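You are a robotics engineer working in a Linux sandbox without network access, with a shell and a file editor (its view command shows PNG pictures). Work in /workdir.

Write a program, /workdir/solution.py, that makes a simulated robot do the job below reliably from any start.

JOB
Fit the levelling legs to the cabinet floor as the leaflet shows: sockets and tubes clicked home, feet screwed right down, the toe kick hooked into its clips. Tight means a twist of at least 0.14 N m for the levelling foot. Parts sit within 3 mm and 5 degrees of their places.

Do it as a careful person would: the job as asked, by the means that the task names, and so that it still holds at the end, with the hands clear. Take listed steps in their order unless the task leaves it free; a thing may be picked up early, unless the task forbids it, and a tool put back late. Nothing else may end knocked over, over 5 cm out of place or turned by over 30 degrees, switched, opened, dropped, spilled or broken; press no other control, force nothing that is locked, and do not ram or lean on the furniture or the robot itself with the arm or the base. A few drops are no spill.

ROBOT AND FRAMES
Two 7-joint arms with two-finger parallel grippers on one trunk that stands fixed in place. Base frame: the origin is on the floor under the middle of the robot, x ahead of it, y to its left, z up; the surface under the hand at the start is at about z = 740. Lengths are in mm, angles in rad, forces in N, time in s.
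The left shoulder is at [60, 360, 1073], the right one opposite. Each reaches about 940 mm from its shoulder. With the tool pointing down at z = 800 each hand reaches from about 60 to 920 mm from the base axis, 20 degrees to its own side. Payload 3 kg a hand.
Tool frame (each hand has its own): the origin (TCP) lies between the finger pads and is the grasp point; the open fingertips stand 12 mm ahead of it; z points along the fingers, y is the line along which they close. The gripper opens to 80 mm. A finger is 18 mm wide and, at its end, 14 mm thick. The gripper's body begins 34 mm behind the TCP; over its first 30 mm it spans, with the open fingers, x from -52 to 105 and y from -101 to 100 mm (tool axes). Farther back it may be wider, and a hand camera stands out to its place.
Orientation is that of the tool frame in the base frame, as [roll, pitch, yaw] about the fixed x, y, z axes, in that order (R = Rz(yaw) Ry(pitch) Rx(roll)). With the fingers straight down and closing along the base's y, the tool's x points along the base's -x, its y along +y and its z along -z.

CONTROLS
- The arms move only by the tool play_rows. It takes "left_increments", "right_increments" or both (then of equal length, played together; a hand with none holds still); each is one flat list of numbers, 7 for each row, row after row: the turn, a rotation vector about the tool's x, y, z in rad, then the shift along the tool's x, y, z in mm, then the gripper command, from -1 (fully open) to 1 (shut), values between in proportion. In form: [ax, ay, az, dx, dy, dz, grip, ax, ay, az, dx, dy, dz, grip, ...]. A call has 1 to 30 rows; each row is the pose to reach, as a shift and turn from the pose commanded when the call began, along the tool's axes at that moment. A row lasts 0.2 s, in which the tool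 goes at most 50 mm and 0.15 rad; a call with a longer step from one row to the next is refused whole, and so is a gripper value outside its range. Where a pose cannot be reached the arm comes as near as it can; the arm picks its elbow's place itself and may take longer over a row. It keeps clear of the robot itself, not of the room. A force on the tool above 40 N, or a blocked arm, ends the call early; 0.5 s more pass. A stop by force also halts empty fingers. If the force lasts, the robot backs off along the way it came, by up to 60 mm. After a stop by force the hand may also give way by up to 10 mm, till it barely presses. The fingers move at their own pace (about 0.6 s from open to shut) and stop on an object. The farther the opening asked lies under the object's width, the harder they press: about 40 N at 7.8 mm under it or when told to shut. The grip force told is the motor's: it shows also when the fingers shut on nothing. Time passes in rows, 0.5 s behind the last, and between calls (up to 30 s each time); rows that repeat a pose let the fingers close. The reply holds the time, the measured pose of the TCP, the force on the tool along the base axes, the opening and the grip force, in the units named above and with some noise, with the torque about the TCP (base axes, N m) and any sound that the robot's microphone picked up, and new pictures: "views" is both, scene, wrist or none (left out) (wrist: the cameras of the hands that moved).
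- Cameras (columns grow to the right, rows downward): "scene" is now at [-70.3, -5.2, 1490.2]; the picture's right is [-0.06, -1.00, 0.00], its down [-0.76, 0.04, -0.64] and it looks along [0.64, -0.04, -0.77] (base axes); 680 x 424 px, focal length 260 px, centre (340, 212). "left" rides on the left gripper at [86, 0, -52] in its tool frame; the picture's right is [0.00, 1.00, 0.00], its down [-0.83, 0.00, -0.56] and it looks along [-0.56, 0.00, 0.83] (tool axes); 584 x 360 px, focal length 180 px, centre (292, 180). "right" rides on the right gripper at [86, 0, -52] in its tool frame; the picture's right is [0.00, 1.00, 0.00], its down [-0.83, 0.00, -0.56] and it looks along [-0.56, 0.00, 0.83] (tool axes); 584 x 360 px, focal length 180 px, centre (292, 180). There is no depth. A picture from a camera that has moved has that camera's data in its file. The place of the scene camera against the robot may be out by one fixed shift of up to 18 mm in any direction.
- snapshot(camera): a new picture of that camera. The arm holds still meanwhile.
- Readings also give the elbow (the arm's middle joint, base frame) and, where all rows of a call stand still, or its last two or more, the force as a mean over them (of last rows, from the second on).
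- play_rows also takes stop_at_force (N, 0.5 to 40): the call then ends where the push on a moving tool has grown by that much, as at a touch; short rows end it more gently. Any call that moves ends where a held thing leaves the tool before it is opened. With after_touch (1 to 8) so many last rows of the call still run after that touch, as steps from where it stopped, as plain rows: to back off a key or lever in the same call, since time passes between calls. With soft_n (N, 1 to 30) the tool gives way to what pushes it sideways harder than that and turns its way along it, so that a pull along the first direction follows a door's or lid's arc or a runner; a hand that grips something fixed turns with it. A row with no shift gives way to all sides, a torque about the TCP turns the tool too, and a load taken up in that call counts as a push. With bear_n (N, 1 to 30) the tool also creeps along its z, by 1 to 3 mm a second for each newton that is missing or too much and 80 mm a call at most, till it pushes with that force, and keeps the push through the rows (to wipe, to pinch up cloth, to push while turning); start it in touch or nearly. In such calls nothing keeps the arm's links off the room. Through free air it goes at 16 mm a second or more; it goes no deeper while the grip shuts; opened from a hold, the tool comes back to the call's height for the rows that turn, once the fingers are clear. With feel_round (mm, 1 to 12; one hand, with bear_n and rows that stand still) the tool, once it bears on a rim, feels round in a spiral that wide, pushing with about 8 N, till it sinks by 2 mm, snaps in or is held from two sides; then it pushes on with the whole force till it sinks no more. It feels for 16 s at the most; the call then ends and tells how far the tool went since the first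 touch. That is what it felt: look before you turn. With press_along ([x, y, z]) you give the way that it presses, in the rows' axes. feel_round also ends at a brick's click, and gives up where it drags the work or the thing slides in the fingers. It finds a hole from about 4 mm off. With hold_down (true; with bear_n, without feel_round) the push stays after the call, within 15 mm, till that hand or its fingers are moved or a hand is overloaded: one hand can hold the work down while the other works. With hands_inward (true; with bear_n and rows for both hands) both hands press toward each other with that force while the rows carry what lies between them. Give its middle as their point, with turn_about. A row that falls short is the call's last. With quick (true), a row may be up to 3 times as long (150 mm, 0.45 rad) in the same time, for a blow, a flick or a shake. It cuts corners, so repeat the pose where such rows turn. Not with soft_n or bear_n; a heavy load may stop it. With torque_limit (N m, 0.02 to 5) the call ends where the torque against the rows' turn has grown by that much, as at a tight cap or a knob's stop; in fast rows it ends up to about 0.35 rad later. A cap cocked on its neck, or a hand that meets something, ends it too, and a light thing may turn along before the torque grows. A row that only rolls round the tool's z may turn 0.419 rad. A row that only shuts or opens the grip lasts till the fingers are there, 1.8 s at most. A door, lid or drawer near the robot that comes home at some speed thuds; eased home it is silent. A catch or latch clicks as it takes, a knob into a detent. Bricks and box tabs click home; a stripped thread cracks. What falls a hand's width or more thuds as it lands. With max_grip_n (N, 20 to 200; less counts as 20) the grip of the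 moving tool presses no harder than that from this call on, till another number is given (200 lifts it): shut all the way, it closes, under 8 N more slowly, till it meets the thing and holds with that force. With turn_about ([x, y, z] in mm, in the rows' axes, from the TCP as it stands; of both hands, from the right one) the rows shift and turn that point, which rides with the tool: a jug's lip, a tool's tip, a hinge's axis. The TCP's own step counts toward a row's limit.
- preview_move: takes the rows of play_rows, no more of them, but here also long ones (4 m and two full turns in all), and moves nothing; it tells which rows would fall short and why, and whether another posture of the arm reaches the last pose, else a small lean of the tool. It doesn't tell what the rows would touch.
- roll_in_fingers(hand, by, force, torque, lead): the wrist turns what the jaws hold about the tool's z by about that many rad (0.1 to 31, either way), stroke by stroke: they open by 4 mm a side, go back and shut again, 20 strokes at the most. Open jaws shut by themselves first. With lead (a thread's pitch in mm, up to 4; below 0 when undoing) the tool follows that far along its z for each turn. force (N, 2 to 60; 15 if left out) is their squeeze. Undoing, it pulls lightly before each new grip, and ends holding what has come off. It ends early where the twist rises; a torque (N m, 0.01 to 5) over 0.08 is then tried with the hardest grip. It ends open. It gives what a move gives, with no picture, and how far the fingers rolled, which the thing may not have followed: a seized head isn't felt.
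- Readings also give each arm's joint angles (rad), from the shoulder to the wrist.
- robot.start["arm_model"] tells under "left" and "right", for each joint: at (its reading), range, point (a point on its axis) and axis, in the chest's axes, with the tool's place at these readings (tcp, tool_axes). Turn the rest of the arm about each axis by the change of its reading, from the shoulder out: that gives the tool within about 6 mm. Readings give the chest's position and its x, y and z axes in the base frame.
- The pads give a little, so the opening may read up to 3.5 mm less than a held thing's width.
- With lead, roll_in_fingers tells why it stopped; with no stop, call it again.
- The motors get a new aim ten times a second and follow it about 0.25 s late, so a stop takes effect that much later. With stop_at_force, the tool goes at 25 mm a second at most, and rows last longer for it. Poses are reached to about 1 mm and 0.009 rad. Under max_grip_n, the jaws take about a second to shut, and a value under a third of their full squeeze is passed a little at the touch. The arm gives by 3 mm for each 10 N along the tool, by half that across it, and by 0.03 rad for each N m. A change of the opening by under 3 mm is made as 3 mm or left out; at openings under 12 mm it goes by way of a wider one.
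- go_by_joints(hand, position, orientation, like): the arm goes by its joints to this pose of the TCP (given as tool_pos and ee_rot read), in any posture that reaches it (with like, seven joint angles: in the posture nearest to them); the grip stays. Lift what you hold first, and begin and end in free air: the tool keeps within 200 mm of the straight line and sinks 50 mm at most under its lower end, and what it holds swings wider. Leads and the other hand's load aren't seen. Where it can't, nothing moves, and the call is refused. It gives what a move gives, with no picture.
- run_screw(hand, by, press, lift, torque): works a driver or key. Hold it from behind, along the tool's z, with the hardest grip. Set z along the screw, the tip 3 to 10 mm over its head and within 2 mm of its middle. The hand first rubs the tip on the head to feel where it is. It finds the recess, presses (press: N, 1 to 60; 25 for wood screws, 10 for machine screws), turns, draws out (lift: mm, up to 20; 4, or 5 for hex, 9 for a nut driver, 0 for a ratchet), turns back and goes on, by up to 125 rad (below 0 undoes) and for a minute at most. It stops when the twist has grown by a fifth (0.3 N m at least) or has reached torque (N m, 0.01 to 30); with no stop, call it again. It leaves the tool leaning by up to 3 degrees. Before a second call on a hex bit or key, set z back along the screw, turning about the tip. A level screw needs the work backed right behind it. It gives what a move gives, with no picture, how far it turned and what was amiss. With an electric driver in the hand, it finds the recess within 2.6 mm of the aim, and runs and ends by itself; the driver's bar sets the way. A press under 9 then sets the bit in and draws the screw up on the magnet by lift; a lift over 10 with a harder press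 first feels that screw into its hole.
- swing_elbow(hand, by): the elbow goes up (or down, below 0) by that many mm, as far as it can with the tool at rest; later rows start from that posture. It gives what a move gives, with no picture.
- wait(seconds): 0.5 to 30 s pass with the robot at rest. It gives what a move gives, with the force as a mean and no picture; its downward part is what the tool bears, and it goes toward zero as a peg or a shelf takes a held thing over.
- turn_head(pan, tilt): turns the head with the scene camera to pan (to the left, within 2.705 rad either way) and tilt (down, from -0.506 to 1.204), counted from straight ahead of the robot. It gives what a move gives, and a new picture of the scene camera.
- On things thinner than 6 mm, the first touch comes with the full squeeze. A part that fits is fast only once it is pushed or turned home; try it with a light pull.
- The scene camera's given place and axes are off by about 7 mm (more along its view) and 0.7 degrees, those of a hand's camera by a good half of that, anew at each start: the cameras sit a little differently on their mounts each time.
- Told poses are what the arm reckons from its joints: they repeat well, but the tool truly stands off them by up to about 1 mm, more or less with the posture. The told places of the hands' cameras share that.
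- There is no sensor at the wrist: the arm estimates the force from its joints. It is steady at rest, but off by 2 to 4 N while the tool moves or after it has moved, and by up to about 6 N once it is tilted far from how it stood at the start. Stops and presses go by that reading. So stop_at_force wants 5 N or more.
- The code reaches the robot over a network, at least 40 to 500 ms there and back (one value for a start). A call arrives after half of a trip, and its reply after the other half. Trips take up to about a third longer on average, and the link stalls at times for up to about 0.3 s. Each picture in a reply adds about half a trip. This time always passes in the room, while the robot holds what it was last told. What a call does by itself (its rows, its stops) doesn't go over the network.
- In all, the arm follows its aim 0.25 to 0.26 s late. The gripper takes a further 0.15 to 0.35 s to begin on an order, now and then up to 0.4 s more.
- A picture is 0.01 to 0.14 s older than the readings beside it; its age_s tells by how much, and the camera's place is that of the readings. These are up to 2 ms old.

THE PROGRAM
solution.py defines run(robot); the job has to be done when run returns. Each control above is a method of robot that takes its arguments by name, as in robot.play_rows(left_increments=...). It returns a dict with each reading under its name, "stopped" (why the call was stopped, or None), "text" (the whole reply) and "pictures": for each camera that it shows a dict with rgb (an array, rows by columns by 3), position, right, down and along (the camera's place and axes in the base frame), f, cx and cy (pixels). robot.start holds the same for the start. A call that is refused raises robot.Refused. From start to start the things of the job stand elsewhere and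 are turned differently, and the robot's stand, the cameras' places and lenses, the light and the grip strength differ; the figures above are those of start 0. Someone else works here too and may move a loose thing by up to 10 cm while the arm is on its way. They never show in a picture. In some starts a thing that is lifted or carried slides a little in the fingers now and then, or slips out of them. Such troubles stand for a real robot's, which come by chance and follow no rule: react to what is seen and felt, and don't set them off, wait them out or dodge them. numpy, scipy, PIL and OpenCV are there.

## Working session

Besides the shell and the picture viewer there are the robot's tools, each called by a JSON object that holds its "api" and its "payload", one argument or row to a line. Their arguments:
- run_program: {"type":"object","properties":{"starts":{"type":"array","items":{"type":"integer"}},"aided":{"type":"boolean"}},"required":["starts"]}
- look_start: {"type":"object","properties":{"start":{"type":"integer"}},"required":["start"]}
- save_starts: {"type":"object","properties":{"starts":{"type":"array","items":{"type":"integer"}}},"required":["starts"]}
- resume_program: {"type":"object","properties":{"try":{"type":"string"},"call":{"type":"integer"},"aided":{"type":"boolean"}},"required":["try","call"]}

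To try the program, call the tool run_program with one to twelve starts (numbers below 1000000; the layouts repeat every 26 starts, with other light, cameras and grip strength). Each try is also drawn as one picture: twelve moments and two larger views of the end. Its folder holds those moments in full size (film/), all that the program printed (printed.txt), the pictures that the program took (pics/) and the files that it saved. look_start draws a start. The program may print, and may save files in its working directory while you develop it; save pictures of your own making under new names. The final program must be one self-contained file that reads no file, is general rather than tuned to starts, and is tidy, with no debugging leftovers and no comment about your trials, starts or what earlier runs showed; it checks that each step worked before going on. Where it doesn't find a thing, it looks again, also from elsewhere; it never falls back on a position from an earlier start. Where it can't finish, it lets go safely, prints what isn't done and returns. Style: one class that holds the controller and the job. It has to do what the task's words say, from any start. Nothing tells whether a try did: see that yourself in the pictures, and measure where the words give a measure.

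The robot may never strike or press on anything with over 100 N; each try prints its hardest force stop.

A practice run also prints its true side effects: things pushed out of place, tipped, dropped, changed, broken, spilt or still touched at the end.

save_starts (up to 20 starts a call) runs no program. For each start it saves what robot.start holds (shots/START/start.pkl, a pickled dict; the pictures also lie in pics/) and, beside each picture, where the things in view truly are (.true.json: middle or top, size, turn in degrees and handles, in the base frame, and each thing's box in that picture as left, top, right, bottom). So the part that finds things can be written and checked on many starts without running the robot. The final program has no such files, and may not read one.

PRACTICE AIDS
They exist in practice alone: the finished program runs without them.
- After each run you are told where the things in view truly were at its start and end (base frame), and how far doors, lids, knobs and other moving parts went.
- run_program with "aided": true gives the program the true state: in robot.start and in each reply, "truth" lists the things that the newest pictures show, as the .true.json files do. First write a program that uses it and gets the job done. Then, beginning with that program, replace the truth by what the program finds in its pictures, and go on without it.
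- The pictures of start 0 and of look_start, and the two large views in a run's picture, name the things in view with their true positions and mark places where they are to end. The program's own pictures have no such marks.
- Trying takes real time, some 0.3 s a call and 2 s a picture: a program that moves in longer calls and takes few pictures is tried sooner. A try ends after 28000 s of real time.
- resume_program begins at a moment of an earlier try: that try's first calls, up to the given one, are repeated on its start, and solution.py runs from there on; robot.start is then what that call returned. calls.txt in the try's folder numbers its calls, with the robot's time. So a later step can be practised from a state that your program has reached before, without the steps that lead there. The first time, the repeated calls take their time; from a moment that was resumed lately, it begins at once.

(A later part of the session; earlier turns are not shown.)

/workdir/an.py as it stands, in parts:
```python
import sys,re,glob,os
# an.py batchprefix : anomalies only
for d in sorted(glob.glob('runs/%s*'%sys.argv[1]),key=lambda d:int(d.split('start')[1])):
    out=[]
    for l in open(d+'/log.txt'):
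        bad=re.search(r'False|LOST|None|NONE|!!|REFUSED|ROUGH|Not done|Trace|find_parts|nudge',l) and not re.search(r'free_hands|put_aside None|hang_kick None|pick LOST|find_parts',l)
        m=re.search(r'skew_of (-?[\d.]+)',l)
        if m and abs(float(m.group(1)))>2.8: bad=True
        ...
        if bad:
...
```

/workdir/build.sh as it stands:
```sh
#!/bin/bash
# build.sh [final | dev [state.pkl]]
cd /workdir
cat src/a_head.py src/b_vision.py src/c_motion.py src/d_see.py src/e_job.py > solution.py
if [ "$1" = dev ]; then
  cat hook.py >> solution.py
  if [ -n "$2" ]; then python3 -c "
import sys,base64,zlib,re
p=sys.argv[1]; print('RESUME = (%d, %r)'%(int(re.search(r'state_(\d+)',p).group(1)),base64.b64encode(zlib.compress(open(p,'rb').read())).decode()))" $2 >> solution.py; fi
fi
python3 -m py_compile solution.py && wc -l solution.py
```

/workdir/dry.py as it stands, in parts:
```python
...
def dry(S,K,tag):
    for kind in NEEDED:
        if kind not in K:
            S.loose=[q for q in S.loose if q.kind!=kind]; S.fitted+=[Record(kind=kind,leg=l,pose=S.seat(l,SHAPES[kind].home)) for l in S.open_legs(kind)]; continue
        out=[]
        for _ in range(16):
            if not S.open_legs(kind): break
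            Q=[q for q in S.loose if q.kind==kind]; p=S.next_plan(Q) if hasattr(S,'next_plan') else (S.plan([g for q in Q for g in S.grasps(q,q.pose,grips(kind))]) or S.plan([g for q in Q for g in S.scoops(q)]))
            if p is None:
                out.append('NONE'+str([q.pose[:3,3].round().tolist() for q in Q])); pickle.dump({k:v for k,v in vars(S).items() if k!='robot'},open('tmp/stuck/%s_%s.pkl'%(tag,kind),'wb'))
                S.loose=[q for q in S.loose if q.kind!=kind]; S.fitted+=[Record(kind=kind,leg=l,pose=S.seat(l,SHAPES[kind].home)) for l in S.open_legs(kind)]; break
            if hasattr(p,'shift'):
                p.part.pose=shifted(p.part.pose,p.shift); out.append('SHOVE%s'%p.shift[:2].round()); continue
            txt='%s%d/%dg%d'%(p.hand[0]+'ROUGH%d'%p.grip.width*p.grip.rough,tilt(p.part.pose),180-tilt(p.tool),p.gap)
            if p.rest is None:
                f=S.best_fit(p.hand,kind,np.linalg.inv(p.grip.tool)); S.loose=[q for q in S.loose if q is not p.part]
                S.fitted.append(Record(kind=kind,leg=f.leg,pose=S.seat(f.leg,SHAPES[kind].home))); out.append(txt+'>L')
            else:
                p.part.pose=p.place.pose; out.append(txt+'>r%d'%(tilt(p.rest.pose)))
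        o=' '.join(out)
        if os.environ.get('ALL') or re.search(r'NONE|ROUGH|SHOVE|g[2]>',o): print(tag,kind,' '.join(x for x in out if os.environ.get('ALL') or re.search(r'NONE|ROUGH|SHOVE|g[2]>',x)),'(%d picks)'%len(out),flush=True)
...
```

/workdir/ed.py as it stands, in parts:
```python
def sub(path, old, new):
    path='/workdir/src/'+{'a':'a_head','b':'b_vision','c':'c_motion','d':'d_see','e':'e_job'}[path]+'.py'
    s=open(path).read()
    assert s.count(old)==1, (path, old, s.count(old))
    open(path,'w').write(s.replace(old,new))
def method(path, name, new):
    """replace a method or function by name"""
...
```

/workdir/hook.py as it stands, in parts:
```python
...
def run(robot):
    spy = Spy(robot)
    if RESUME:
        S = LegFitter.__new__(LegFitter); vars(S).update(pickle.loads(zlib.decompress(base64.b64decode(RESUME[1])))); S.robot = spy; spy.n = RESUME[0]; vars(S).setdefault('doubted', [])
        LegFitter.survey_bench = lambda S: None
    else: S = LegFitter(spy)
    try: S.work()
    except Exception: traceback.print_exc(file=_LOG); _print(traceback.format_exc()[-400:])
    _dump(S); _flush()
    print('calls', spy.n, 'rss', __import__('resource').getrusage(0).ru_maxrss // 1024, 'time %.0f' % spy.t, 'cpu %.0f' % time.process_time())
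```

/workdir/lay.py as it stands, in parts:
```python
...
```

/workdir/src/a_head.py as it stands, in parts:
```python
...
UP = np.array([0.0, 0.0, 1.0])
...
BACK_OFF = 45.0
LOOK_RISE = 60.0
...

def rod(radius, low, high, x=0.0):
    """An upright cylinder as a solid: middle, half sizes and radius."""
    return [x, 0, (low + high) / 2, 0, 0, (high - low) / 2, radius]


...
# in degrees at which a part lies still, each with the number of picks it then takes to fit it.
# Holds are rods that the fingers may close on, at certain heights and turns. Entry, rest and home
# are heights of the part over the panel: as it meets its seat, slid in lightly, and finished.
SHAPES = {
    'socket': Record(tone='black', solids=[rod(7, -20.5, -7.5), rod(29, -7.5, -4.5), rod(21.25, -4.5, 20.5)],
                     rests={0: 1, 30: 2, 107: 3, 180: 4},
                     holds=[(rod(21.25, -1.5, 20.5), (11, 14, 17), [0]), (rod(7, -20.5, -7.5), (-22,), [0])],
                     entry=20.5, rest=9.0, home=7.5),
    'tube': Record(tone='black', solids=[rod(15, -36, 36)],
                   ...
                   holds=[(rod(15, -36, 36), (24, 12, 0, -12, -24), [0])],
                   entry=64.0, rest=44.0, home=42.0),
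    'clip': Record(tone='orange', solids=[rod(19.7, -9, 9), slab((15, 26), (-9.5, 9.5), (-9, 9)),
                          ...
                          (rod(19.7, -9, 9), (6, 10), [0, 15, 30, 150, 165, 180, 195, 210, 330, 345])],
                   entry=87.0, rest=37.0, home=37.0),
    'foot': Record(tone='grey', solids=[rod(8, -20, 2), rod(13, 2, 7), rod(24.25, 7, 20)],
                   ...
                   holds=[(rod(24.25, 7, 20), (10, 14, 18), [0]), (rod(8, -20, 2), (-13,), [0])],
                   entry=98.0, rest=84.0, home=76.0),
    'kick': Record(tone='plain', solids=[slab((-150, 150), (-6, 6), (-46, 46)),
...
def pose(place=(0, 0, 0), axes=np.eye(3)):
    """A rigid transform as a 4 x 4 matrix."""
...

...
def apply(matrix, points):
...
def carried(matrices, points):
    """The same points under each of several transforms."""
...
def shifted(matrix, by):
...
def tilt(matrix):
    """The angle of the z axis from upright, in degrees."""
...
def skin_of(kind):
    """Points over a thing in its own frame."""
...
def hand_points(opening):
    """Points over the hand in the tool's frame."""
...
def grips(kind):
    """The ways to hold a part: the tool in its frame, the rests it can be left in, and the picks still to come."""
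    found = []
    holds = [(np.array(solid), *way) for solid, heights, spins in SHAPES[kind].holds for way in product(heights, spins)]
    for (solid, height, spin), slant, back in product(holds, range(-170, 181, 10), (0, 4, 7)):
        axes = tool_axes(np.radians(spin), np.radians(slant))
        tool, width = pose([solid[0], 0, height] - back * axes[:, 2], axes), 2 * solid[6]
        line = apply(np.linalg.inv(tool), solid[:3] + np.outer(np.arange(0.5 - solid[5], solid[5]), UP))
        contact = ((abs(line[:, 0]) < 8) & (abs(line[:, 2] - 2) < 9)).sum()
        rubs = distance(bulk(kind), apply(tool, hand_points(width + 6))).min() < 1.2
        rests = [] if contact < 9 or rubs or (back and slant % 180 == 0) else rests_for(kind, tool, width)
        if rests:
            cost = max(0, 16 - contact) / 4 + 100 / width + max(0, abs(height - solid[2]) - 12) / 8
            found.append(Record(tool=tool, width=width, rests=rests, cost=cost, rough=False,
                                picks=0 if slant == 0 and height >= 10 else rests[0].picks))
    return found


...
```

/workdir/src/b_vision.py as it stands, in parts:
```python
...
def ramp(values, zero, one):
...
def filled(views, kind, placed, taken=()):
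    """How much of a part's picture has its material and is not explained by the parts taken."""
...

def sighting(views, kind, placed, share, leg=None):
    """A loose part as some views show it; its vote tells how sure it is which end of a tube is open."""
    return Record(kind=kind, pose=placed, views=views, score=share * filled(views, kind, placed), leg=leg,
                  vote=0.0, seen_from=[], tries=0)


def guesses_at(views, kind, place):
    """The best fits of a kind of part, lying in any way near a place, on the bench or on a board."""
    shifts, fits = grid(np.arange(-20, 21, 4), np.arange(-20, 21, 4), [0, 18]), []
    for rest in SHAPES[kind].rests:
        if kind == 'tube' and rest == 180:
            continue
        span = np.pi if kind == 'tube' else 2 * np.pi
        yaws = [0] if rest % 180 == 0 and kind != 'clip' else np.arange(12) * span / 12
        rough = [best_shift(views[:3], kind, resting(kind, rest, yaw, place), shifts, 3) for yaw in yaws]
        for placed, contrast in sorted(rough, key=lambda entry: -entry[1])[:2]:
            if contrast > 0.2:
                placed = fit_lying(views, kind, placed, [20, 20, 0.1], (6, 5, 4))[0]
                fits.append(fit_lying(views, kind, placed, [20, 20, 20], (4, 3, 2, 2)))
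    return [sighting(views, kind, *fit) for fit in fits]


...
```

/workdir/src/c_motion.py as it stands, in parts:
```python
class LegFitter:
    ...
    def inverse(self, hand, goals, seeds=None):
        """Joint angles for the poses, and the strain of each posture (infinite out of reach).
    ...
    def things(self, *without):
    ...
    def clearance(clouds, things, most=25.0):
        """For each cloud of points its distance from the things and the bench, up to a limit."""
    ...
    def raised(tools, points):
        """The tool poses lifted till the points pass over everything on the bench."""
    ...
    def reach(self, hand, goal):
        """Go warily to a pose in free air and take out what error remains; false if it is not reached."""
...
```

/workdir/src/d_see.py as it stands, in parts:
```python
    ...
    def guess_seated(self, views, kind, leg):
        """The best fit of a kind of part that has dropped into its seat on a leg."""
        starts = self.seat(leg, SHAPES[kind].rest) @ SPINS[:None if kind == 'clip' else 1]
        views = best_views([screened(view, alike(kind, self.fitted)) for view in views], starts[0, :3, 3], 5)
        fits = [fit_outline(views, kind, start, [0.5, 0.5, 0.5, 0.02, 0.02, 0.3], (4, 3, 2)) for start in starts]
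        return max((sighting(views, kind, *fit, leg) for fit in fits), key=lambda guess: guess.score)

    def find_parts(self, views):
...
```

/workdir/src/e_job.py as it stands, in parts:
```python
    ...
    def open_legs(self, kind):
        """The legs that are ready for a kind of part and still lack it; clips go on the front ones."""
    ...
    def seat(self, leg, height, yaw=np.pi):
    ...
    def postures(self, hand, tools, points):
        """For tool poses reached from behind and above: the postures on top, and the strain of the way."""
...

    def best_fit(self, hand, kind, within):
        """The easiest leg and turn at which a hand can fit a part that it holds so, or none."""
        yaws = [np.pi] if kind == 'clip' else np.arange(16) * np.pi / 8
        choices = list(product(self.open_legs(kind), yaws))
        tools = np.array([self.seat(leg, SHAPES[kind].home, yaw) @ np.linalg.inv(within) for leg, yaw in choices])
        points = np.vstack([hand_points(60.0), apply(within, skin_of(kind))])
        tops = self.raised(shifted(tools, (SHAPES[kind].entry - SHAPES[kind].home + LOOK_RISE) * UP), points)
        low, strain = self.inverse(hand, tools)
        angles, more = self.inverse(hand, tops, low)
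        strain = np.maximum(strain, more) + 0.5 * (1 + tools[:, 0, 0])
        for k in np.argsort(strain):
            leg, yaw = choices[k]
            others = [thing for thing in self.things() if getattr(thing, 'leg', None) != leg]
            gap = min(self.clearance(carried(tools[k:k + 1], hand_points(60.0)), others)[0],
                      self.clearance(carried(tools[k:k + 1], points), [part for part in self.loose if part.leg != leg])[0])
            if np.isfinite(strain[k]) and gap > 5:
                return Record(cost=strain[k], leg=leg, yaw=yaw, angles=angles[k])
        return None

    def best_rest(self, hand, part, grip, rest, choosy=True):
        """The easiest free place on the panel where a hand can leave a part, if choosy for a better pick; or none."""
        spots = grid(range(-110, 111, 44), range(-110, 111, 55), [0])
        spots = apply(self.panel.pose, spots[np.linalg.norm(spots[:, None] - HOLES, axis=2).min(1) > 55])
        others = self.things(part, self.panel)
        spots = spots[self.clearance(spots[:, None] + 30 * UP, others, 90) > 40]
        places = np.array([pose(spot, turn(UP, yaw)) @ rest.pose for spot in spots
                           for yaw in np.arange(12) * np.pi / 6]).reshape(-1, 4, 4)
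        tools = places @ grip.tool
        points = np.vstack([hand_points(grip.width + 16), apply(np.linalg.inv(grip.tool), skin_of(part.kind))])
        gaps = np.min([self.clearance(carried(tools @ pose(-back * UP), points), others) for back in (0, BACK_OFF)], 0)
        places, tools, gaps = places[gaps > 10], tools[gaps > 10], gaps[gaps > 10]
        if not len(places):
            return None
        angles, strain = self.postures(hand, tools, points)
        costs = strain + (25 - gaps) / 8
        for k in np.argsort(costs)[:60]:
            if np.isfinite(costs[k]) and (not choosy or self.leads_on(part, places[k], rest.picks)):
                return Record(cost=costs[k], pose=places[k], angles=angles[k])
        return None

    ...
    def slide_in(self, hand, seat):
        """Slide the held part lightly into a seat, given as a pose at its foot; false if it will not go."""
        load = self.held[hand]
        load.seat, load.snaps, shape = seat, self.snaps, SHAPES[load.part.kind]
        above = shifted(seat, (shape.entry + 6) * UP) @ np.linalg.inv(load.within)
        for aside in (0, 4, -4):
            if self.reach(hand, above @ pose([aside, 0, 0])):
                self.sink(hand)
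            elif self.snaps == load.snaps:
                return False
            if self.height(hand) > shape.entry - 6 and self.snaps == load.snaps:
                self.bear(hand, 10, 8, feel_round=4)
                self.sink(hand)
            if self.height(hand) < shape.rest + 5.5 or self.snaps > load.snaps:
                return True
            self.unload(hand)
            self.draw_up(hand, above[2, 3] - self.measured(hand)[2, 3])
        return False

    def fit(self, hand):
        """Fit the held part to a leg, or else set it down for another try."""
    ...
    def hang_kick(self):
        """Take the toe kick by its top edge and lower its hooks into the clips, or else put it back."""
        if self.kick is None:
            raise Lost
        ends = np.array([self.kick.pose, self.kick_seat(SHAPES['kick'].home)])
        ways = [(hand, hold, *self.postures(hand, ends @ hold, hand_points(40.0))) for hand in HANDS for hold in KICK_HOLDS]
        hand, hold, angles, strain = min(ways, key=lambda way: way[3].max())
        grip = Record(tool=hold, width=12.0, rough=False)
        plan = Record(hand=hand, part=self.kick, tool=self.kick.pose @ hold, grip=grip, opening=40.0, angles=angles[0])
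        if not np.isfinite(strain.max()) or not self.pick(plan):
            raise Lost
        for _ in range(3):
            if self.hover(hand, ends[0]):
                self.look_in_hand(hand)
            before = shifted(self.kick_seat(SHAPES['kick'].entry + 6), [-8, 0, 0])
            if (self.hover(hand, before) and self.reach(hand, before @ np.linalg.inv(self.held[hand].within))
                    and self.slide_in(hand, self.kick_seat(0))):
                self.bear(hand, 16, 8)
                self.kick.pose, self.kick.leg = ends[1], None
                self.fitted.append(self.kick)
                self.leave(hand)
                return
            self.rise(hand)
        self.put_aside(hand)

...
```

{"api": "resume_program", "payload": {
  "try": "runs/022_start111",
  "call": 265,
  "aided": true
}}

```text
start 111: the program ran to its end; ended at 565 s after 15 calls; force stops 0; side effects: none; picture: runs/028_start111/film.png
truly, at the start (base frame, mm): toe kick clip middle [471.0, -228.0, 749.0], turned -66.0 degrees; toe kick clip middle [491.0, -338.0, 749.0], turned 9.0 degrees; toe kick board middle [615.0, -430.0, 791.0], turned 0.0 degrees; leg socket middle [641.0, 334.0, 766.0], turned -90.0 degrees; leg tube middle [467.0, 217.0, 755.0], turned 19.0 degrees; levelling foot middle [491.0, -525.0, 760.0], turned 174.0 degrees; leg socket middle [683.0, 184.0, 761.0], turned 29.0 degrees; leg tube middle [480.0, 398.0, 755.0], turned -170.0 degrees; levelling foot middle [828.0, -332.0, 760.0], turned -126.0 degrees; leg socket middle [788.0, 331.0, 761.0], turned -168.0 degrees; leg tube middle [561.0, 242.0, 755.0], turned 102.0 degrees; levelling foot middle [786.0, -233.0, 760.0], turned 123.0 degrees; leg socket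 middle [795.0, 227.0, 761.0], turned -83.0 degrees; leg tube middle [588.0, 417.0, 755.0], turned 109.0 degrees; levelling foot middle [594.0, -328.0, 760.0], turned 154.0 degrees; cabinet floor panel middle [610.0, -10.0, 749.0], turned -90.0 degrees
truly, at the end (base frame, mm): toe kick clip middle [471.0, -228.0, 749.0], turned -66.0 degrees; toe kick clip middle [491.0, -338.0, 749.0], turned 9.0 degrees; toe kick board middle [615.0, -430.0, 791.0], turned 0.0 degrees; leg socket middle [569.0, -110.0, 766.0], turned 0.0 degrees; leg tube middle [440.0, -16.0, 764.0], turned 105.0 degrees; levelling foot middle [491.0, -525.0, 760.0], turned 174.0 degrees; leg tube middle [480.0, 398.0, 755.0], turned -170.0 degrees; levelling foot middle [828.0, -332.0, 760.0], turned -126.0 degrees; leg socket middle [570.0, 90.0, 766.0], turned -95.0 degrees; leg tube middle [561.0, 242.0, 755.0], turned 102.0 degrees; levelling foot middle [786.0, -233.0, 760.0], turned 123.0 degrees; leg socket middle [699.0, -110.0, 766.0], turned -73.0 degrees; leg tube middle [588.0, 417.0, 755.0], turned 109.0 degrees; levelling foot middle [594.0, -328.0, 760.0], turned 154.0 degrees; cabinet floor panel middle [609.0, -10.0, 749.0], turned -90.0 degrees
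calls [(536.1, [588.6, 36.6, 927.5], 28.8), (539.5, [678.0, 81.6, 928.3], 28.8), (543.0, [588.1, 36.3, 928.0], 28.8), (546.4, [498.6, -8.9, 928.2], 28.8), (549.9, [588.3, 36.3, 927.7], 28.8), (553.3, [679.1, 81.4, 928.6], 28.8), (556.8, [589.2, 36.6, 927.7], 28.8), (562.1, [498.6, -8.4, 928.3], 0.0), [([440.0, -16.0, 764.0], 106)], [([440.0, -16.0, 764.0], 106)], [([440.0, -16.0, 764.0], 106)], [([440.0, -16.0, 764.0], 106)], [([440.0, -16.0, 764.0], 106)]]
calls 265 rss 97 time 562 cpu 0
```

```bash
cd /workdir && cp -r src src_v5 && cat > /tmp/e7.py <<'EOF'
import sys; sys.path.insert(0,'/workdir')
from ed import *
sub('a', """            found.append(Record(tool=tool, width=width, rests=rests, cost=cost, rough=False,
                                picks=0 if slant == 0 and height >= 10 else rests[0].picks))
""", """            fits = height >= 10 and abs(slant) <= SHAPES[kind].slant
            found.append(Record(tool=tool, width=width, rests=rests, cost=cost, rough=False,
                                picks=0 if fits else rests[0].picks))
""")
sub('a', "entry=20.5, rest=9.0", "slant=0, entry=20.5, rest=9.0")
sub('a', "entry=64.0, rest=44.0", "slant=60, entry=64.0, rest=44.0")
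sub('a', "entry=87.0, rest=37.0", "slant=0, entry=87.0, rest=37.0")
sub('a', "entry=98.0, rest=84.0", "slant=0, entry=98.0, rest=84.0")
sub('a', """# Holds are rods that the fingers may close on, at certain heights and turns. Entry, rest and home
# are heights of the part over the panel: as it meets its seat, slid in lightly, and finished.
""", """# Holds are rods that the fingers may close on, at certain heights and turns, and slant is how far
# the hand may lean while it fits the part. Entry, rest and home are heights of the part over the
# panel: as it meets its seat, slid in lightly, and finished.
""")
method('e','best_fit','''
    def best_fit(self, hand, kind, within):
        """The easiest leg and turn at which a hand can fit a part that it holds so, or none."""
        yaws = [np.pi] if kind == 'clip' else np.arange(16) * np.pi / 8
        points, ways = np.vstack([hand_points(60.0), apply(within, skin_of(kind))]), []
        for leg in self.open_legs(kind):
            tools = np.array([self.seat(leg, SHAPES[kind].home, yaw) for yaw in yaws]) @ np.linalg.inv(within)
            others, loose = ([thing for thing in group if thing.leg != leg] for group in (self.things(), self.loose))
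            gaps = [self.clearance(carried(tools @ pose(-back * UP), hand_points(60.0)), others) for back in (0, BACK_OFF)]
            gaps = np.min([*gaps, self.clearance(carried(tools, points), loose)], 0)
            ways += [(leg, yaw, tool, gap) for yaw, tool, gap in zip(yaws, tools, gaps) if gap > 8]
        if not ways:
            return None
        legs, yaws, tools, gaps = map(np.array, zip(*ways))
        tops = self.raised(shifted(tools, (SHAPES[kind].entry - SHAPES[kind].home + LOOK_RISE) * UP), points)
        angles, strain = self.inverse(hand, tops, self.inverse(hand, tools)[0])
        strain = np.maximum(strain, self.postures(hand, tools, points)[1])
        costs = strain + 0.5 * (1 + tools[:, 0, 0]) + (25 - gaps) / 8 + ((180 - tilt(tools)) / 40) ** 2
        k = costs.argmin()
        return Record(cost=costs[k], leg=int(legs[k]), yaw=yaws[k], angles=angles[k]) if np.isfinite(costs[k]) else None
''')
sub('e', """        costs = strain + (25 - gaps) / 8
        for k""", """        costs = strain + (25 - gaps) / 8
        if part.kind == 'tube':
            costs += 3 * ramp(places[:, 0, 3] - self.panel.pose[0, 3], 20, -110)
        for k""")
sub('e', """            if self.reach(hand, above @ pose([aside, 0, 0])):
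""", """            if self.reach(hand, shifted(above, aside * np.cross(above[:3, 1], UP))):
""")
EOF
python3 /tmp/e7.py; grep -n "Record(kind=" src/*.py | cut -c1-170; cat dry.py | sed -n 1,60p
```

```text
src/b_vision.py:276:    return Record(kind=kind, pose=placed, views=views, score=share * filled(views, kind, placed), leg=leg,
src/d_see.py:74:                self.panel = Record(kind='panel', pose=placed)
src/d_see.py:75:                self.fixtures += [self.panel, Record(kind='jig', pose=placed)]
src/d_see.py:104:        return Record(kind=kind, pose=placed, views=[]) if share > 0.3 else None
src/d_see.py:110:            self.fixtures.append(rack or Record(kind='rack', pose=self.panel.pose @ pose(place)))
src/d_see.py:123:                self.fixtures.append(Record(kind='holder', pose=self.kick.pose))
src/e_job.py:334:                self.fitted.append(Record(kind=kind, leg=fit.leg, pose=self.seat(fit.leg, SHAPES[kind].home), views=[]))
from pd import *
from lay import things
class Fake:
    def __init__(s,n): s.start=pickle.load(open(f'shots/{n}/start.pkl','rb'))
def world(s,rng):
    T=things(s); S=LegFitter(Fake(s)); c=np.array([t for t in T if 'panel' in t['name']][0]['centre'])+[0,0,9]
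    S.panel=Record(kind='panel',pose=pose(c)); S.fixtures=[S.panel,Record(kind='jig',pose=pose(c)),Record(kind='rack',pose=pose(c+[75,300,1])),Record(kind='rack',pose=pose(c+[75,-280,7]))]
    k=[t for t in T if 'board' in t['name']][0]; S.kick=Record(kind='kick',pose=pose(np.array(k['centre'])-[0,5,0]),views=[]); S.fixtures+=[S.kick,Record(kind='holder',pose=S.kick.pose)]
    S.leaflet=Record(kind='leaflet',pose=pose(c+[250,40,-18],turn([0,1,0],-np.pi/3))); S.fixtures.append(S.leaflet)
    for t in T:
        kind=t['name'].split()[-1]
        if kind not in NEEDED: continue
        y=np.radians(t['yaw'])
        if kind=='clip': R=turn(UP,y-np.pi/2); P=pose(np.array(t['centre'])-R@[10.3,0,0],R)
        elif kind=='tube': P=pose(t['centre'],turn(UP,y+np.pi)@turn([0,1,0],np.radians(t['tilt'])))
        else:
            C=[pose(t['centre'],turn(UP,a)@turn([0,1,0],np.radians(t['tilt']))) for a in rng.uniform(0,6.3,8)]
            P=max(C,key=lambda P:min(2,S.clearance(apply(P,skin_of(kind))[None]+[0,0,.01],S.fixtures)[0] if 0 else min(distance(bulk(f.kind),apply(np.linalg.inv(f.pose)@P,skin_of(kind))).min() for f in S.fixtures)))
        S.loose.append(Record(kind=kind,pose=P,views=[],vote=3,tries=0))
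    if os.environ.get('NOISE'):
        for p in S.loose: p.pose=pose(p.pose[:3,3]+rng.normal(0,1.2,3)*[1,1,.6],turn(UP,rng.normal(0,.02))@p.pose[:3,:3])
    return S
def displace(S,p,rng):
    for _ in range(200):
        a=rng.uniform(0,7); P=pose(p.pose[:3,3]+rng.uniform(30,100)*np.array([np.cos(a),np.sin(a),0]),turn(UP,rng.uniform(0,7))@p.pose[:3,:3]); pts=apply(P,skin_of(p.kind))
        if p.pose[2,3]<765 and P[0,3]>S.panel.pose[0,3]-170 and abs(P[1,3]-S.panel.pose[1,3])<570 and min(distance(bulk(t.kind),apply(np.linalg.inv(t.pose),pts)).min() for t in S.things(p))>1: p.pose=P; return
def dry(S,K,tag):
    for kind in NEEDED:
        if kind not in K:
            S.loose=[q for q in S.loose if q.kind!=kind]; S.fitted+=[Record(kind=kind,leg=l,pose=S.seat(l,SHAPES[kind].home)) for l in S.open_legs(kind)]; continue
        out=[]
        for _ in range(16):
            if not S.open_legs(kind): break
            Q=[q for q in S.loose if q.kind==kind]; p=S.next_plan(Q) if hasattr(S,'next_plan') else (S.plan([g for q in Q for g in S.grasps(q,q.pose,grips(kind))]) or S.plan([g for q in Q for g in S.scoops(q)]))
            if p is None:
                out.append('NONE'+str([q.pose[:3,3].round().tolist() for q in Q])); pickle.dump({k:v for k,v in vars(S).items() if k!='robot'},open('tmp/stuck/%s_%s.pkl'%(tag,kind),'wb'))
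                S.loose=[q for q in S.loose if q.kind!=kind]; S.fitted+=[Record(kind=kind,leg=l,pose=S.seat(l,SHAPES[kind].home)) for l in S.open_legs(kind)]; break
            if hasattr(p,'shift'):
                p.part.pose=shifted(p.part.pose,p.shift); out.append('SHOVE%s'%p.shift[:2].round()); continue
            txt='%s%d/%dg%d'%(p.hand[0]+'ROUGH%d'%p.grip.width*p.grip.rough,tilt(p.part.pose),180-tilt(p.tool),p.gap)
            if p.rest is None:
                f=S.best_fit(p.hand,kind,np.linalg.inv(p.grip.tool)); S.loose=[q for q in S.loose if q is not p.part]
                S.fitted.append(Record(kind=kind,leg=f.leg,pose=S.seat(f.leg,SHAPES[kind].home))); out.append(txt+'>L')
            else:
                p.part.pose=p.place.pose; out.append(txt+'>r%d'%(tilt(p.rest.pose)))
        o=' '.join(out)
        if os.environ.get('ALL') or re.search(r'NONE|ROUGH|SHOVE|g[2]>',o): print(tag,kind,' '.join(x for x in out if os.environ.get('ALL') or re.search(r'NONE|ROUGH|SHOVE|g[2]>',x)),'(%d picks)'%len(out),flush=True)
if __name__=='__main__':
    os.makedirs('tmp/stuck',exist_ok=True); K=os.environ.get('K','socket,tube,clip,foot').split(',')
    for s in map(int,sys.argv[1:]):
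        t0=time.time(); rng=np.random.default_rng(s); S=world(s%26,rng)
        if os.environ.get('MOVE'):
            for p in S.loose: displace(S,p,rng)
        dry(S,K,str(s))
    import resource; print('maxrss',resource.getrusage(0).ru_maxrss//1024)
```

```bash
cd /workdir && cat > /tmp/e8.py <<'EOF'
import sys; sys.path.insert(0,'/workdir')
from ed import *
sub('e', "if gap > 8]", "if gap > 5]")
sub('a', '''def rod(radius''', '''def thing_at(kind, placed, leg=None, views=(), score=0.0):
    """A thing on the bench as some views show it; its vote tells how sure it is which end of a tube is open."""
    return Record(kind=kind, pose=placed, leg=leg, views=list(views), score=score, vote=0.0, seen_from=[], tries=0)


def rod(radius''')
import re
p='/workdir/src/b_vision.py'; s=open(p).read()
a=s.index('def sighting('); b=s.index('def guesses_at(')
s=s[:a]+s[b:]
s=s.replace("    return [sighting(views, kind, *fit) for fit in fits]\n","    return [thing_at(kind, placed, None, views, share * filled(views, kind, placed)) for placed, share in fits]\n")
open(p,'w').write(s)
sub('d', """        return max((sighting(views, kind, *fit, leg) for fit in fits), key=lambda guess: guess.score)
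""", """        placed, share = max(fits, key=lambda fit: fit[1] * filled(views, kind, fit[0]))
        return thing_at(kind, placed, leg, views, share * filled(views, kind, placed))
""")
sub('d', "Record(kind='panel', pose=placed)", "thing_at('panel', placed)")
sub('d', "Record(kind='jig', pose=placed)", "thing_at('jig', placed)")
sub('d', "Record(kind=kind, pose=placed, views=[])", "thing_at(kind, placed)")
sub('d', "Record(kind='rack', pose=self.panel.pose @ pose(place))", "thing_at('rack', self.panel.pose @ pose(place))")
sub('d', "Record(kind='holder', pose=self.kick.pose)", "thing_at('holder', self.kick.pose)")
sub('e', "Record(kind=kind, leg=fit.leg, pose=self.seat(fit.leg, SHAPES[kind].home), views=[])", "thing_at(kind, self.seat(fit.leg, SHAPES[kind].home), fit.leg)")
sub('e', "self.kick.pose, self.kick.leg = ends[1], None", "self.kick.pose = ends[1]")
EOF
python3 /tmp/e8.py; python3 - <<'EOF'
s=open('/workdir/dry.py').read()
s=s.replace("    if os.environ.get('NOISE'):","    for t in S.things(): t.leg=None\n    if os.environ.get('NOISE'):").replace("out.append(txt+'>L')","out.append(txt+'>L%d/%d'%(f.leg,180-tilt(p.grip.tool)))")
open('/workdir/dry.py','w').write(s)
s=open('/workdir/hook.py').read()
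s=s.replace("vars(S).setdefault('doubted', [])","vars(S).setdefault('doubted', []); [vars(t).setdefault('leg', None) for t in S.things()]")
open('/workdir/hook.py','w').write(s)
EOF
time (ALL=1 K=tube python3 dry.py 0 1 2 3 4 5 6 7 8 9 10 11 12 | cut -c1-160 & ALL=1 K=tube python3 dry.py 13 14 15 16 17 18 19 20 21 22 23 24 25 | cut -c1-160 > tmp/d2.txt; wait; cat tmp/d2.txt)
```

```text
0 tube l89/50g12>L0/39 l89/30g5>L1/59 r89/30g12>r0 l0/0g12>L2/0 r89/30g3>r0 r0/0g12>L3/0 (6 picks)
1 tube l89/30g12>L3/59 r89/30g10>L2/59 l89/30g12>L1/59 l89/0g10>r89 r89/30g4>L0/59 (5 picks)
2 tube l89/50g12>L2/39 l89/50g12>L1/39 r89/50g12>L3/39 l89/30g12>L0/59 (4 picks)
3 tube r89/30g12>L2/59 l89/50g12>L1/39 l89/30g9>L3/59 l89/30g5>L0/59 (4 picks)
4 tube l89/40g12>L3/50 l89/30g8>L2/59 l89/30g10>L1/59 lROUGH7289/0g4>r89 l89/40g4>L0/50 (5 picks)
5 tube l89/30g10>L3/59 l89/30g12>L1/59 l89/0g12>r89 r89/30g6>L2/59 l89/0g12>r89 l89/30g3>L0/59 (6 picks)
6 tube r0/0g12>L0/0 r89/40g12>L2/50 l89/30g12>L3/59 l89/30g5>L1/59 (4 picks)
7 tube r89/30g12>L2/59 l89/30g12>L3/59 l89/30g11>L1/59 l89/30g5>L0/59 (4 picks)
8 tube r89/30g12>L2/59 l89/30g6>L3/59 l89/30g11>L1/59 r89/0g12>r89 r89/30g6>L0/59 (5 picks)
9 tube l89/50g12>L0/39 l89/30g12>L3/59 r89/30g10>L2/59 l89/30g8>L1/59 (4 picks)
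10 tube l89/30g11>L3/59 l89/50g12>L0/39 l89/30g10>L1/59 l89/30g12>L2/59 (4 picks)
11 tube l0/0g12>L1/0 l89/30g5>L2/59 r89/30g10>L0/59 r89/30g2>L3/59 (4 picks)
12 tube r0/0g12>L1/0 r89/30g5>L2/59 l89/30g12>L3/59 r89/0g12>r89 r89/30g3>L0/59 (5 picks)
maxrss 172
13 tube r89/30g7>L2/59 l89/30g11>L1/59 r89/50g4>L0/39 l89/0g12>r89 r89/30g3>L3/59 (5 picks)
14 tube l0/0g12>L0/0 r89/30g5>L3/59 r89/30g12>L1/59 l89/40g5>L2/50 (4 picks)
15 tube r89/30g10>L2/59 l89/30g10>L3/59 l89/0g12>r89 l89/30g3>L1/59 rROUGH7289/0g4>r89 r89/30g6>L0/59 (6 picks)
16 tube r89/40g11>L2/50 l89/40g12>L1/50 l89/40g12>L3/50 lROUGH7289/0g4>r89 l89/40g4>L0/50 (5 picks)
17 tube l89/30g12>L3/59 l89/30g12>L2/59 r89/30g12>L0/59 l89/30g5>L1/59 (4 picks)
18 tube l89/40g7>L1/50 l89/30g5>L0/59 l89/30g3>r0 l0/0g12>L3/0 l89/0g12>r89 r89/30g3>L2/59 (6 picks)
19 tube l0/0g12>L1/0 l89/50g12>L0/39 r89/30g4>L2/59 r89/30g5>L3/59 (4 picks)
20 tube r89/30g12>L2/59 l89/30g9>L3/59 l89/30g5>L1/59 rROUGH7289/0g4>r89 r89/30g6>L0/59 (5 picks)
21 tube l89/50g5>L0/39 l89/30g7>L3/59 r89/30g7>L1/59 r89/50g3>L2/39 (4 picks)
22 tube l89/50g12>L0/39 l89/30g11>L1/59 l89/30g2>L2/59 lROUGH7289/0g4>r89 r89/30g3>L3/59 (5 picks)
23 tube l0/0g12>L3/0 r89/30g12>L2/59 l89/30g11>L1/59 l89/30g12>L0/59 (4 picks)
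24 tube l89/30g10>L3/59 l89/30g3>L1/59 l89/30g10>r0 r0/0g12>L2/0 l89/0g12>r89 r89/30g6>L0/59 (6 picks)
25 tube l89/50g12>L0/39 r89/30g5>L3/59 l89/30g9>L1/59 r89/30g11>L2/59 (4 picks)
maxrss 171
real	2m38.013s
user	5m6.653s
sys	0m0.738s
```

```bash
cd /workdir && ./build.sh dev
```

```text
1754 solution.py
```

{"api": "run_program", "payload": {
  "starts": [109,111,120,130],
  "aided": true
}}

```text
start 109: the program ran to its end; ended at 2945 s after 1596 calls; force stops 1, the hardest at 40 N; side effects: wl foot on the floor; wl foot is still touched; picture: runs/029_start109/film.png
truly, at the start (base frame, mm): toe kick clip middle [515.0, -319.0, 749.0], turned -125.0 degrees; toe kick clip middle [571.0, -413.0, 749.0], turned 95.0 degrees; toe kick board middle [615.0, -530.0, 791.0], turned 0.0 degrees; leg socket middle [641.0, 234.0, 766.0], turned -90.0 degrees; leg tube middle [509.0, 116.0, 755.0], turned 123.0 degrees; levelling foot middle [720.0, -484.0, 757.0], turned 154.0 degrees; leg socket middle [662.0, 87.0, 761.0], turned 98.0 degrees; leg tube middle [482.0, 233.0, 755.0], turned -151.0 degrees; levelling foot middle [561.0, -584.0, 760.0], turned -84.0 degrees; leg socket middle [864.0, 255.0, 760.0], turned -113.0 degrees; leg tube middle [577.0, 125.0, 755.0], turned -105.0 degrees; levelling foot middle [646.0, -304.0, 762.0], turned -117.0 degrees; leg socket middle [785.0, 150.0, 761.0], turned -46.0 degrees; leg tube middle [514.0, 313.0, 755.0], turned 142.0 degrees; levelling foot middle [777.0, -392.0, 760.0], turned 73.0 degrees; cabinet floor panel middle [610.0, -110.0, 749.0], turned -90.0 degrees
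truly, at the end (base frame, mm): toe kick clip middle [561.0, -9.0, 795.0], turned -89.0 degrees; toe kick clip middle [559.0, -208.0, 795.0], turned -88.0 degrees; toe kick board middle [615.0, -530.0, 791.0], turned 0.0 degrees; leg socket middle [700.0, -9.0, 766.0], turned 6.0 degrees; leg tube middle [569.0, -209.0, 800.0], turned -90.0 degrees; levelling foot middle [570.0, -9.0, 834.0], turned 102.0 degrees; leg socket middle [570.0, -9.0, 766.0], turned -170.0 degrees; leg tube middle [570.0, -9.0, 800.0], turned 45.0 degrees; leg socket middle [569.0, -209.0, 766.0], turned 37.0 degrees; leg tube middle [699.0, -209.0, 800.0], turned 100.0 degrees; levelling foot middle [699.0, -209.0, 834.0], turned 55.0 degrees; leg socket middle [699.0, -209.0, 766.0], turned -41.0 degrees; leg tube middle [700.0, -9.0, 800.0], turned 89.0 degrees; levelling foot middle [700.0, -9.0, 834.0], turned 75.0 degrees
Not done: 3 of 4 foot parts are fitted, and none of the later steps
calls 1594 rss 365 time 2945 cpu 128

start 111: the program ran to its end; ended at 1617 s after 641 calls; force stops 0; side effects: none; picture: runs/029_start111/film.png
truly, at the start (base frame, mm): toe kick clip middle [471.0, -228.0, 749.0], turned -66.0 degrees; toe kick clip middle [491.0, -338.0, 749.0], turned 9.0 degrees; toe kick board middle [615.0, -430.0, 791.0], turned 0.0 degrees; leg socket middle [641.0, 334.0, 766.0], turned -90.0 degrees; leg tube middle [467.0, 217.0, 755.0], turned 19.0 degrees; levelling foot middle [491.0, -525.0, 760.0], turned 174.0 degrees; leg socket middle [683.0, 184.0, 761.0], turned 29.0 degrees; leg tube middle [480.0, 398.0, 755.0], turned -170.0 degrees; levelling foot middle [828.0, -332.0, 760.0], turned -126.0 degrees; leg socket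 middle [788.0, 331.0, 761.0], turned -168.0 degrees; leg tube middle [561.0, 242.0, 755.0], turned 102.0 degrees; levelling foot middle [786.0, -233.0, 760.0], turned 123.0 degrees; leg socket middle [795.0, 227.0, 761.0], turned -83.0 degrees; leg tube middle [588.0, 417.0, 755.0], turned 109.0 degrees; levelling foot middle [594.0, -328.0, 760.0], turned 154.0 degrees; cabinet floor panel middle [610.0, -10.0, 749.0], turned -90.0 degrees
truly, at the end (base frame, mm): toe kick clip middle [557.0, -109.0, 795.0], turned -90.0 degrees; toe kick clip middle [558.0, 91.0, 795.0], turned -90.0 degrees; toe kick board middle [524.0, -9.0, 804.0], turned -90.0 degrees; leg socket middle [699.0, 91.0, 766.0], turned 0.0 degrees; leg tube middle [569.0, -109.0, 800.0], turned -22.0 degrees; levelling foot middle [569.0, -109.0, 834.0], turned 56.0 degrees; leg socket middle [569.0, -109.0, 766.0], turned 138.0 degrees; leg tube middle [699.0, -109.0, 800.0], turned 90.0 degrees; levelling foot middle [699.0, -109.0, 834.0], turned -52.0 degrees; leg socket middle [569.0, 91.0, 766.0], turned -125.0 degrees; leg tube middle [699.0, 91.0, 800.0], turned -172.0 degrees; levelling foot middle [569.0, 91.0, 834.0], turned -56.0 degrees; leg socket middle [699.0, -109.0, 766.0], turned -70.0 degrees; leg tube middle [569.0, 91.0, 800.0], turned 111.0 degrees; levelling foot middle [699.0, 91.0, 834.0], turned -88.0 degrees
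calls 641 rss 299 time 1617 cpu 54

start 120: the program ran to its end; ended at 1718 s after 718 calls; force stops 0; side effects: none; picture: runs/029_start120/film.png
truly, at the start (base frame, mm): toe kick clip middle [506.0, -260.0, 749.0], turned -99.0 degrees; toe kick clip middle [621.0, -328.0, 749.0], turned -30.0 degrees; toe kick board middle [665.0, -480.0, 791.0], turned 0.0 degrees; leg socket middle [691.0, 284.0, 766.0], turned -90.0 degrees; leg tube middle [562.0, 167.0, 755.0], turned -125.0 degrees; levelling foot middle [718.0, -549.0, 760.0], turned -44.0 degrees; leg socket middle [691.0, 196.0, 766.0], turned -90.0 degrees; leg tube middle [489.0, 215.0, 755.0], turned 114.0 degrees; levelling foot middle [852.0, -182.0, 760.0], turned -124.0 degrees; leg socket middle [773.0, 340.0, 761.0], turned -97.0 degrees; leg tube middle [652.0, 133.0, 755.0], turned -5.0 degrees; levelling foot middle [857.0, -39.0, 760.0], turned 129.0 degrees; leg socket middle [847.0, 187.0, 760.0], turned 12.0 degrees; leg tube middle [603.0, 264.0, 755.0], turned -5.0 degrees; levelling foot middle [512.0, -410.0, 760.0], turned 102.0 degrees; cabinet floor panel middle [660.0, -60.0, 749.0], turned -90.0 degrees
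truly, at the end (base frame, mm): toe kick clip middle [610.0, 39.0, 795.0], turned -87.0 degrees; toe kick clip middle [610.0, -162.0, 795.0], turned -87.0 degrees; toe kick board middle [577.0, -61.0, 804.0], turned -90.0 degrees; leg socket middle [750.0, 39.0, 766.0], turned -91.0 degrees; leg tube middle [750.0, 39.0, 800.0], turned 89.0 degrees; levelling foot middle [620.0, 39.0, 834.0], turned -57.0 degrees; leg socket middle [619.0, -161.0, 766.0], turned 0.0 degrees; leg tube middle [620.0, 39.0, 800.0], turned 111.0 degrees; levelling foot middle [619.0, -161.0, 834.0], turned -50.0 degrees; leg socket middle [620.0, 39.0, 766.0], turned 166.0 degrees; leg tube middle [749.0, -161.0, 800.0], turned -76.0 degrees; levelling foot middle [749.0, -161.0, 834.0], turned 126.0 degrees; leg socket middle [749.0, -161.0, 766.0], turned -15.0 degrees; leg tube middle [619.0, -161.0, 800.0], turned -112.0 degrees; levelling foot middle [750.0, 39.0, 834.0], turned -2.0 degrees
calls 718 rss 319 time 1718 cpu 66

start 130: the program ran to its end; ended at 1562 s after 735 calls; force stops 0; side effects: none; picture: runs/029_start130/film.png
truly, at the start (base frame, mm): toe kick clip middle [487.0, -234.0, 749.0], turned -31.0 degrees; toe kick clip middle [546.0, -348.0, 749.0], turned 72.0 degrees; toe kick board middle [615.0, -430.0, 791.0], turned 0.0 degrees; leg socket middle [611.0, 414.0, 760.0], turned -52.0 degrees; leg tube middle [571.0, 297.0, 755.0], turned 104.0 degrees; levelling foot middle [588.0, -268.0, 757.0], turned -154.0 degrees; leg socket middle [641.0, 246.0, 766.0], turned -90.0 degrees; leg tube middle [425.0, 276.0, 755.0], turned 9.0 degrees; levelling foot middle [792.0, -161.0, 760.0], turned -77.0 degrees; leg socket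 middle [752.0, 411.0, 760.0], turned 44.0 degrees; leg tube middle [555.0, 221.0, 755.0], turned 172.0 degrees; levelling foot middle [770.0, -245.0, 762.0], turned -123.0 degrees; leg socket middle [780.0, 258.0, 761.0], turned -2.0 degrees; leg tube middle [487.0, 426.0, 755.0], turned -64.0 degrees; levelling foot middle [780.0, -373.0, 757.0], turned 103.0 degrees; cabinet floor panel middle [610.0, -10.0, 749.0], turned -90.0 degrees
truly, at the end (base frame, mm): toe kick clip middle [561.0, 90.0, 795.0], turned -92.0 degrees; toe kick clip middle [559.0, -110.0, 795.0], turned -90.0 degrees; toe kick board middle [528.0, -11.0, 804.0], turned -90.0 degrees; leg socket middle [569.0, -110.0, 766.0], turned -128.0 degrees; leg tube middle [569.0, -110.0, 800.0], turned 100.0 degrees; levelling foot middle [701.0, 89.0, 834.0], turned 11.0 degrees; leg socket middle [571.0, 90.0, 766.0], turned -91.0 degrees; leg tube middle [699.0, -111.0, 800.0], turned -76.0 degrees; levelling foot middle [571.0, 90.0, 834.0], turned -147.0 degrees; leg socket middle [701.0, 89.0, 766.0], turned -16.0 degrees; leg tube middle [701.0, 89.0, 800.0], turned 87.0 degrees; levelling foot middle [699.0, -111.0, 834.0], turned 159.0 degrees; leg socket middle [699.0, -111.0, 766.0], turned -166.0 degrees; leg tube middle [571.0, 90.0, 800.0], turned 21.0 degrees; levelling foot middle [569.0, -110.0, 834.0], turned 146.0 degrees
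calls 735 rss 302 time 1562 cpu 76
```

```bash
cd /workdir; ls; wc -l src/*; python3 an.py 029 | head -100
```

```text
__pycache__
an.py
base.py
build.sh
cal0.py
d1.py
dry.py
e1.py
e2.py
e3.py
e4.py
e5.py
e6.py
e7.py
ed.py
ev.py
hook.py
kin.py
lay.py
lay2.py
lg.py
mkset.py
p1.py
p2.py
p3.py
p4.py
p5.py
pd.py
pics
probe_drop.py
probe_roll.py
probe_watch.py
q1.py
q2.py
q3.py
rect.py
runs
rv.py
sheet.py
sheet2.py
shots
show.py
shows.py
solution.py
src
src_v1
src_v2
src_v3
src_v4
src_v5
st.py
start0
t1.py
tmp
v0.py
v1.py
v2.py
v3.py
v4.py
v5.py
v6.py
v7.py
v8.py
v9.py
vt.py
  334 src/a_head.py
  298 src/b_vision.py
  232 src/c_motion.py
  264 src/d_see.py
  523 src/e_job.py
 1651 total
== 029_start109 surveys 22
   [175] confirm False socket t30 v0.0 err[-22.1 55. -0.9] dt30
   !! 239 424s play_rows l {'stop_at_force': 12} 10x[7.5 0.3 91.6 1. ] -> [670.7, -105.0, 889.8] F[2.3, -2.8, 1.5] w7.9 ['heard: thud', 'stoppe
   [240] reach False
   [241] set_down False
   [241] set_down LOST
   [241] put_aside LOST
   REFUSED 386 go_by_joints it found no way there; nothing moved
   REFUSED 434 go_by_joints it found no way there; nothing moved
   !! 561 1151s play_rows r {'bear_n': 10, 'feel_round': 4} 8x[0. 0. 0. 1.] -> [700.9, -209.5, 860.9] F[1.3, 1.3, 0.1] w47.5 ['the right tool w
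   !! 606 1328s go_by_joints l -> [566.3, -13.8, 928.9] F[1.6, -1.1, 1.5] w0.0 ['stopped (left hand): the held thing left the tool; the command
   [668] look_in_hand moved[-25.5 0. 15.8] 1.1deg w16.5 err[29.1 0.2 0.3] dt1
   !! 674 1443s play_rows l 3x[-37.2 -0.3 -61.3 0.2] -> [432.5, -108.1, 894.4] F[3.1, -2.8, 2.5] w32.3 ['heard: thud']
   [678] undisturbed False
   [810] plan right ROUGH foot at[719. -482. 756.] t59 lean30 gap6 cost47 -> rest t59 lean30 at[499. -163.]
   ... 20
== 029_start111 surveys 2
   !! 321 643s play_rows l 5x[58.3 -0.2 -100.9 1. ] -> [565.5, 214.2, 900.5] F[0.5, -0.2, -0.6] w0.0 ['heard: thud', 'stopped in row 5 (left ha
== 029_start120 surveys 2
   [110] look_in_hand moved[-0.1 -0. 12.9] 0.3deg w40.6 err[0.5 0.4 -2.2] dt-2
   !! 180 329s play_rows r 4x[-0.4 -0.2 -97.8 1. ] -> [728.6, -65.0, 911.8] F[-0.1, 0.9, 1.3] w0.0 ['stopped in row 4 (right hand): the held th
   [344] plan left ROUGH tube at[653. 132. 754.] t89 lean0 gap4 cost47 -> rest t89 lean0 at[682. -62.]
   [406] look_in_hand moved[0.7 -0. 1. ] 6.3deg w59.5 err[-0.2 -4. 2.4] dt3 dyaw0
   [684] look_in_hand moved[0.2 0. 9.8] 0.5deg w11.8 err[-1.1 -0.5 0.4] dt-1
== 029_start130 surveys 3
   [442] confirm False foot t0 v0.0 err[-65.3 20.9 2.5] dt-59
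   [552] confirm False foot t58 v0.0 err[-2.2 -2.9 0.3] dt-0
```

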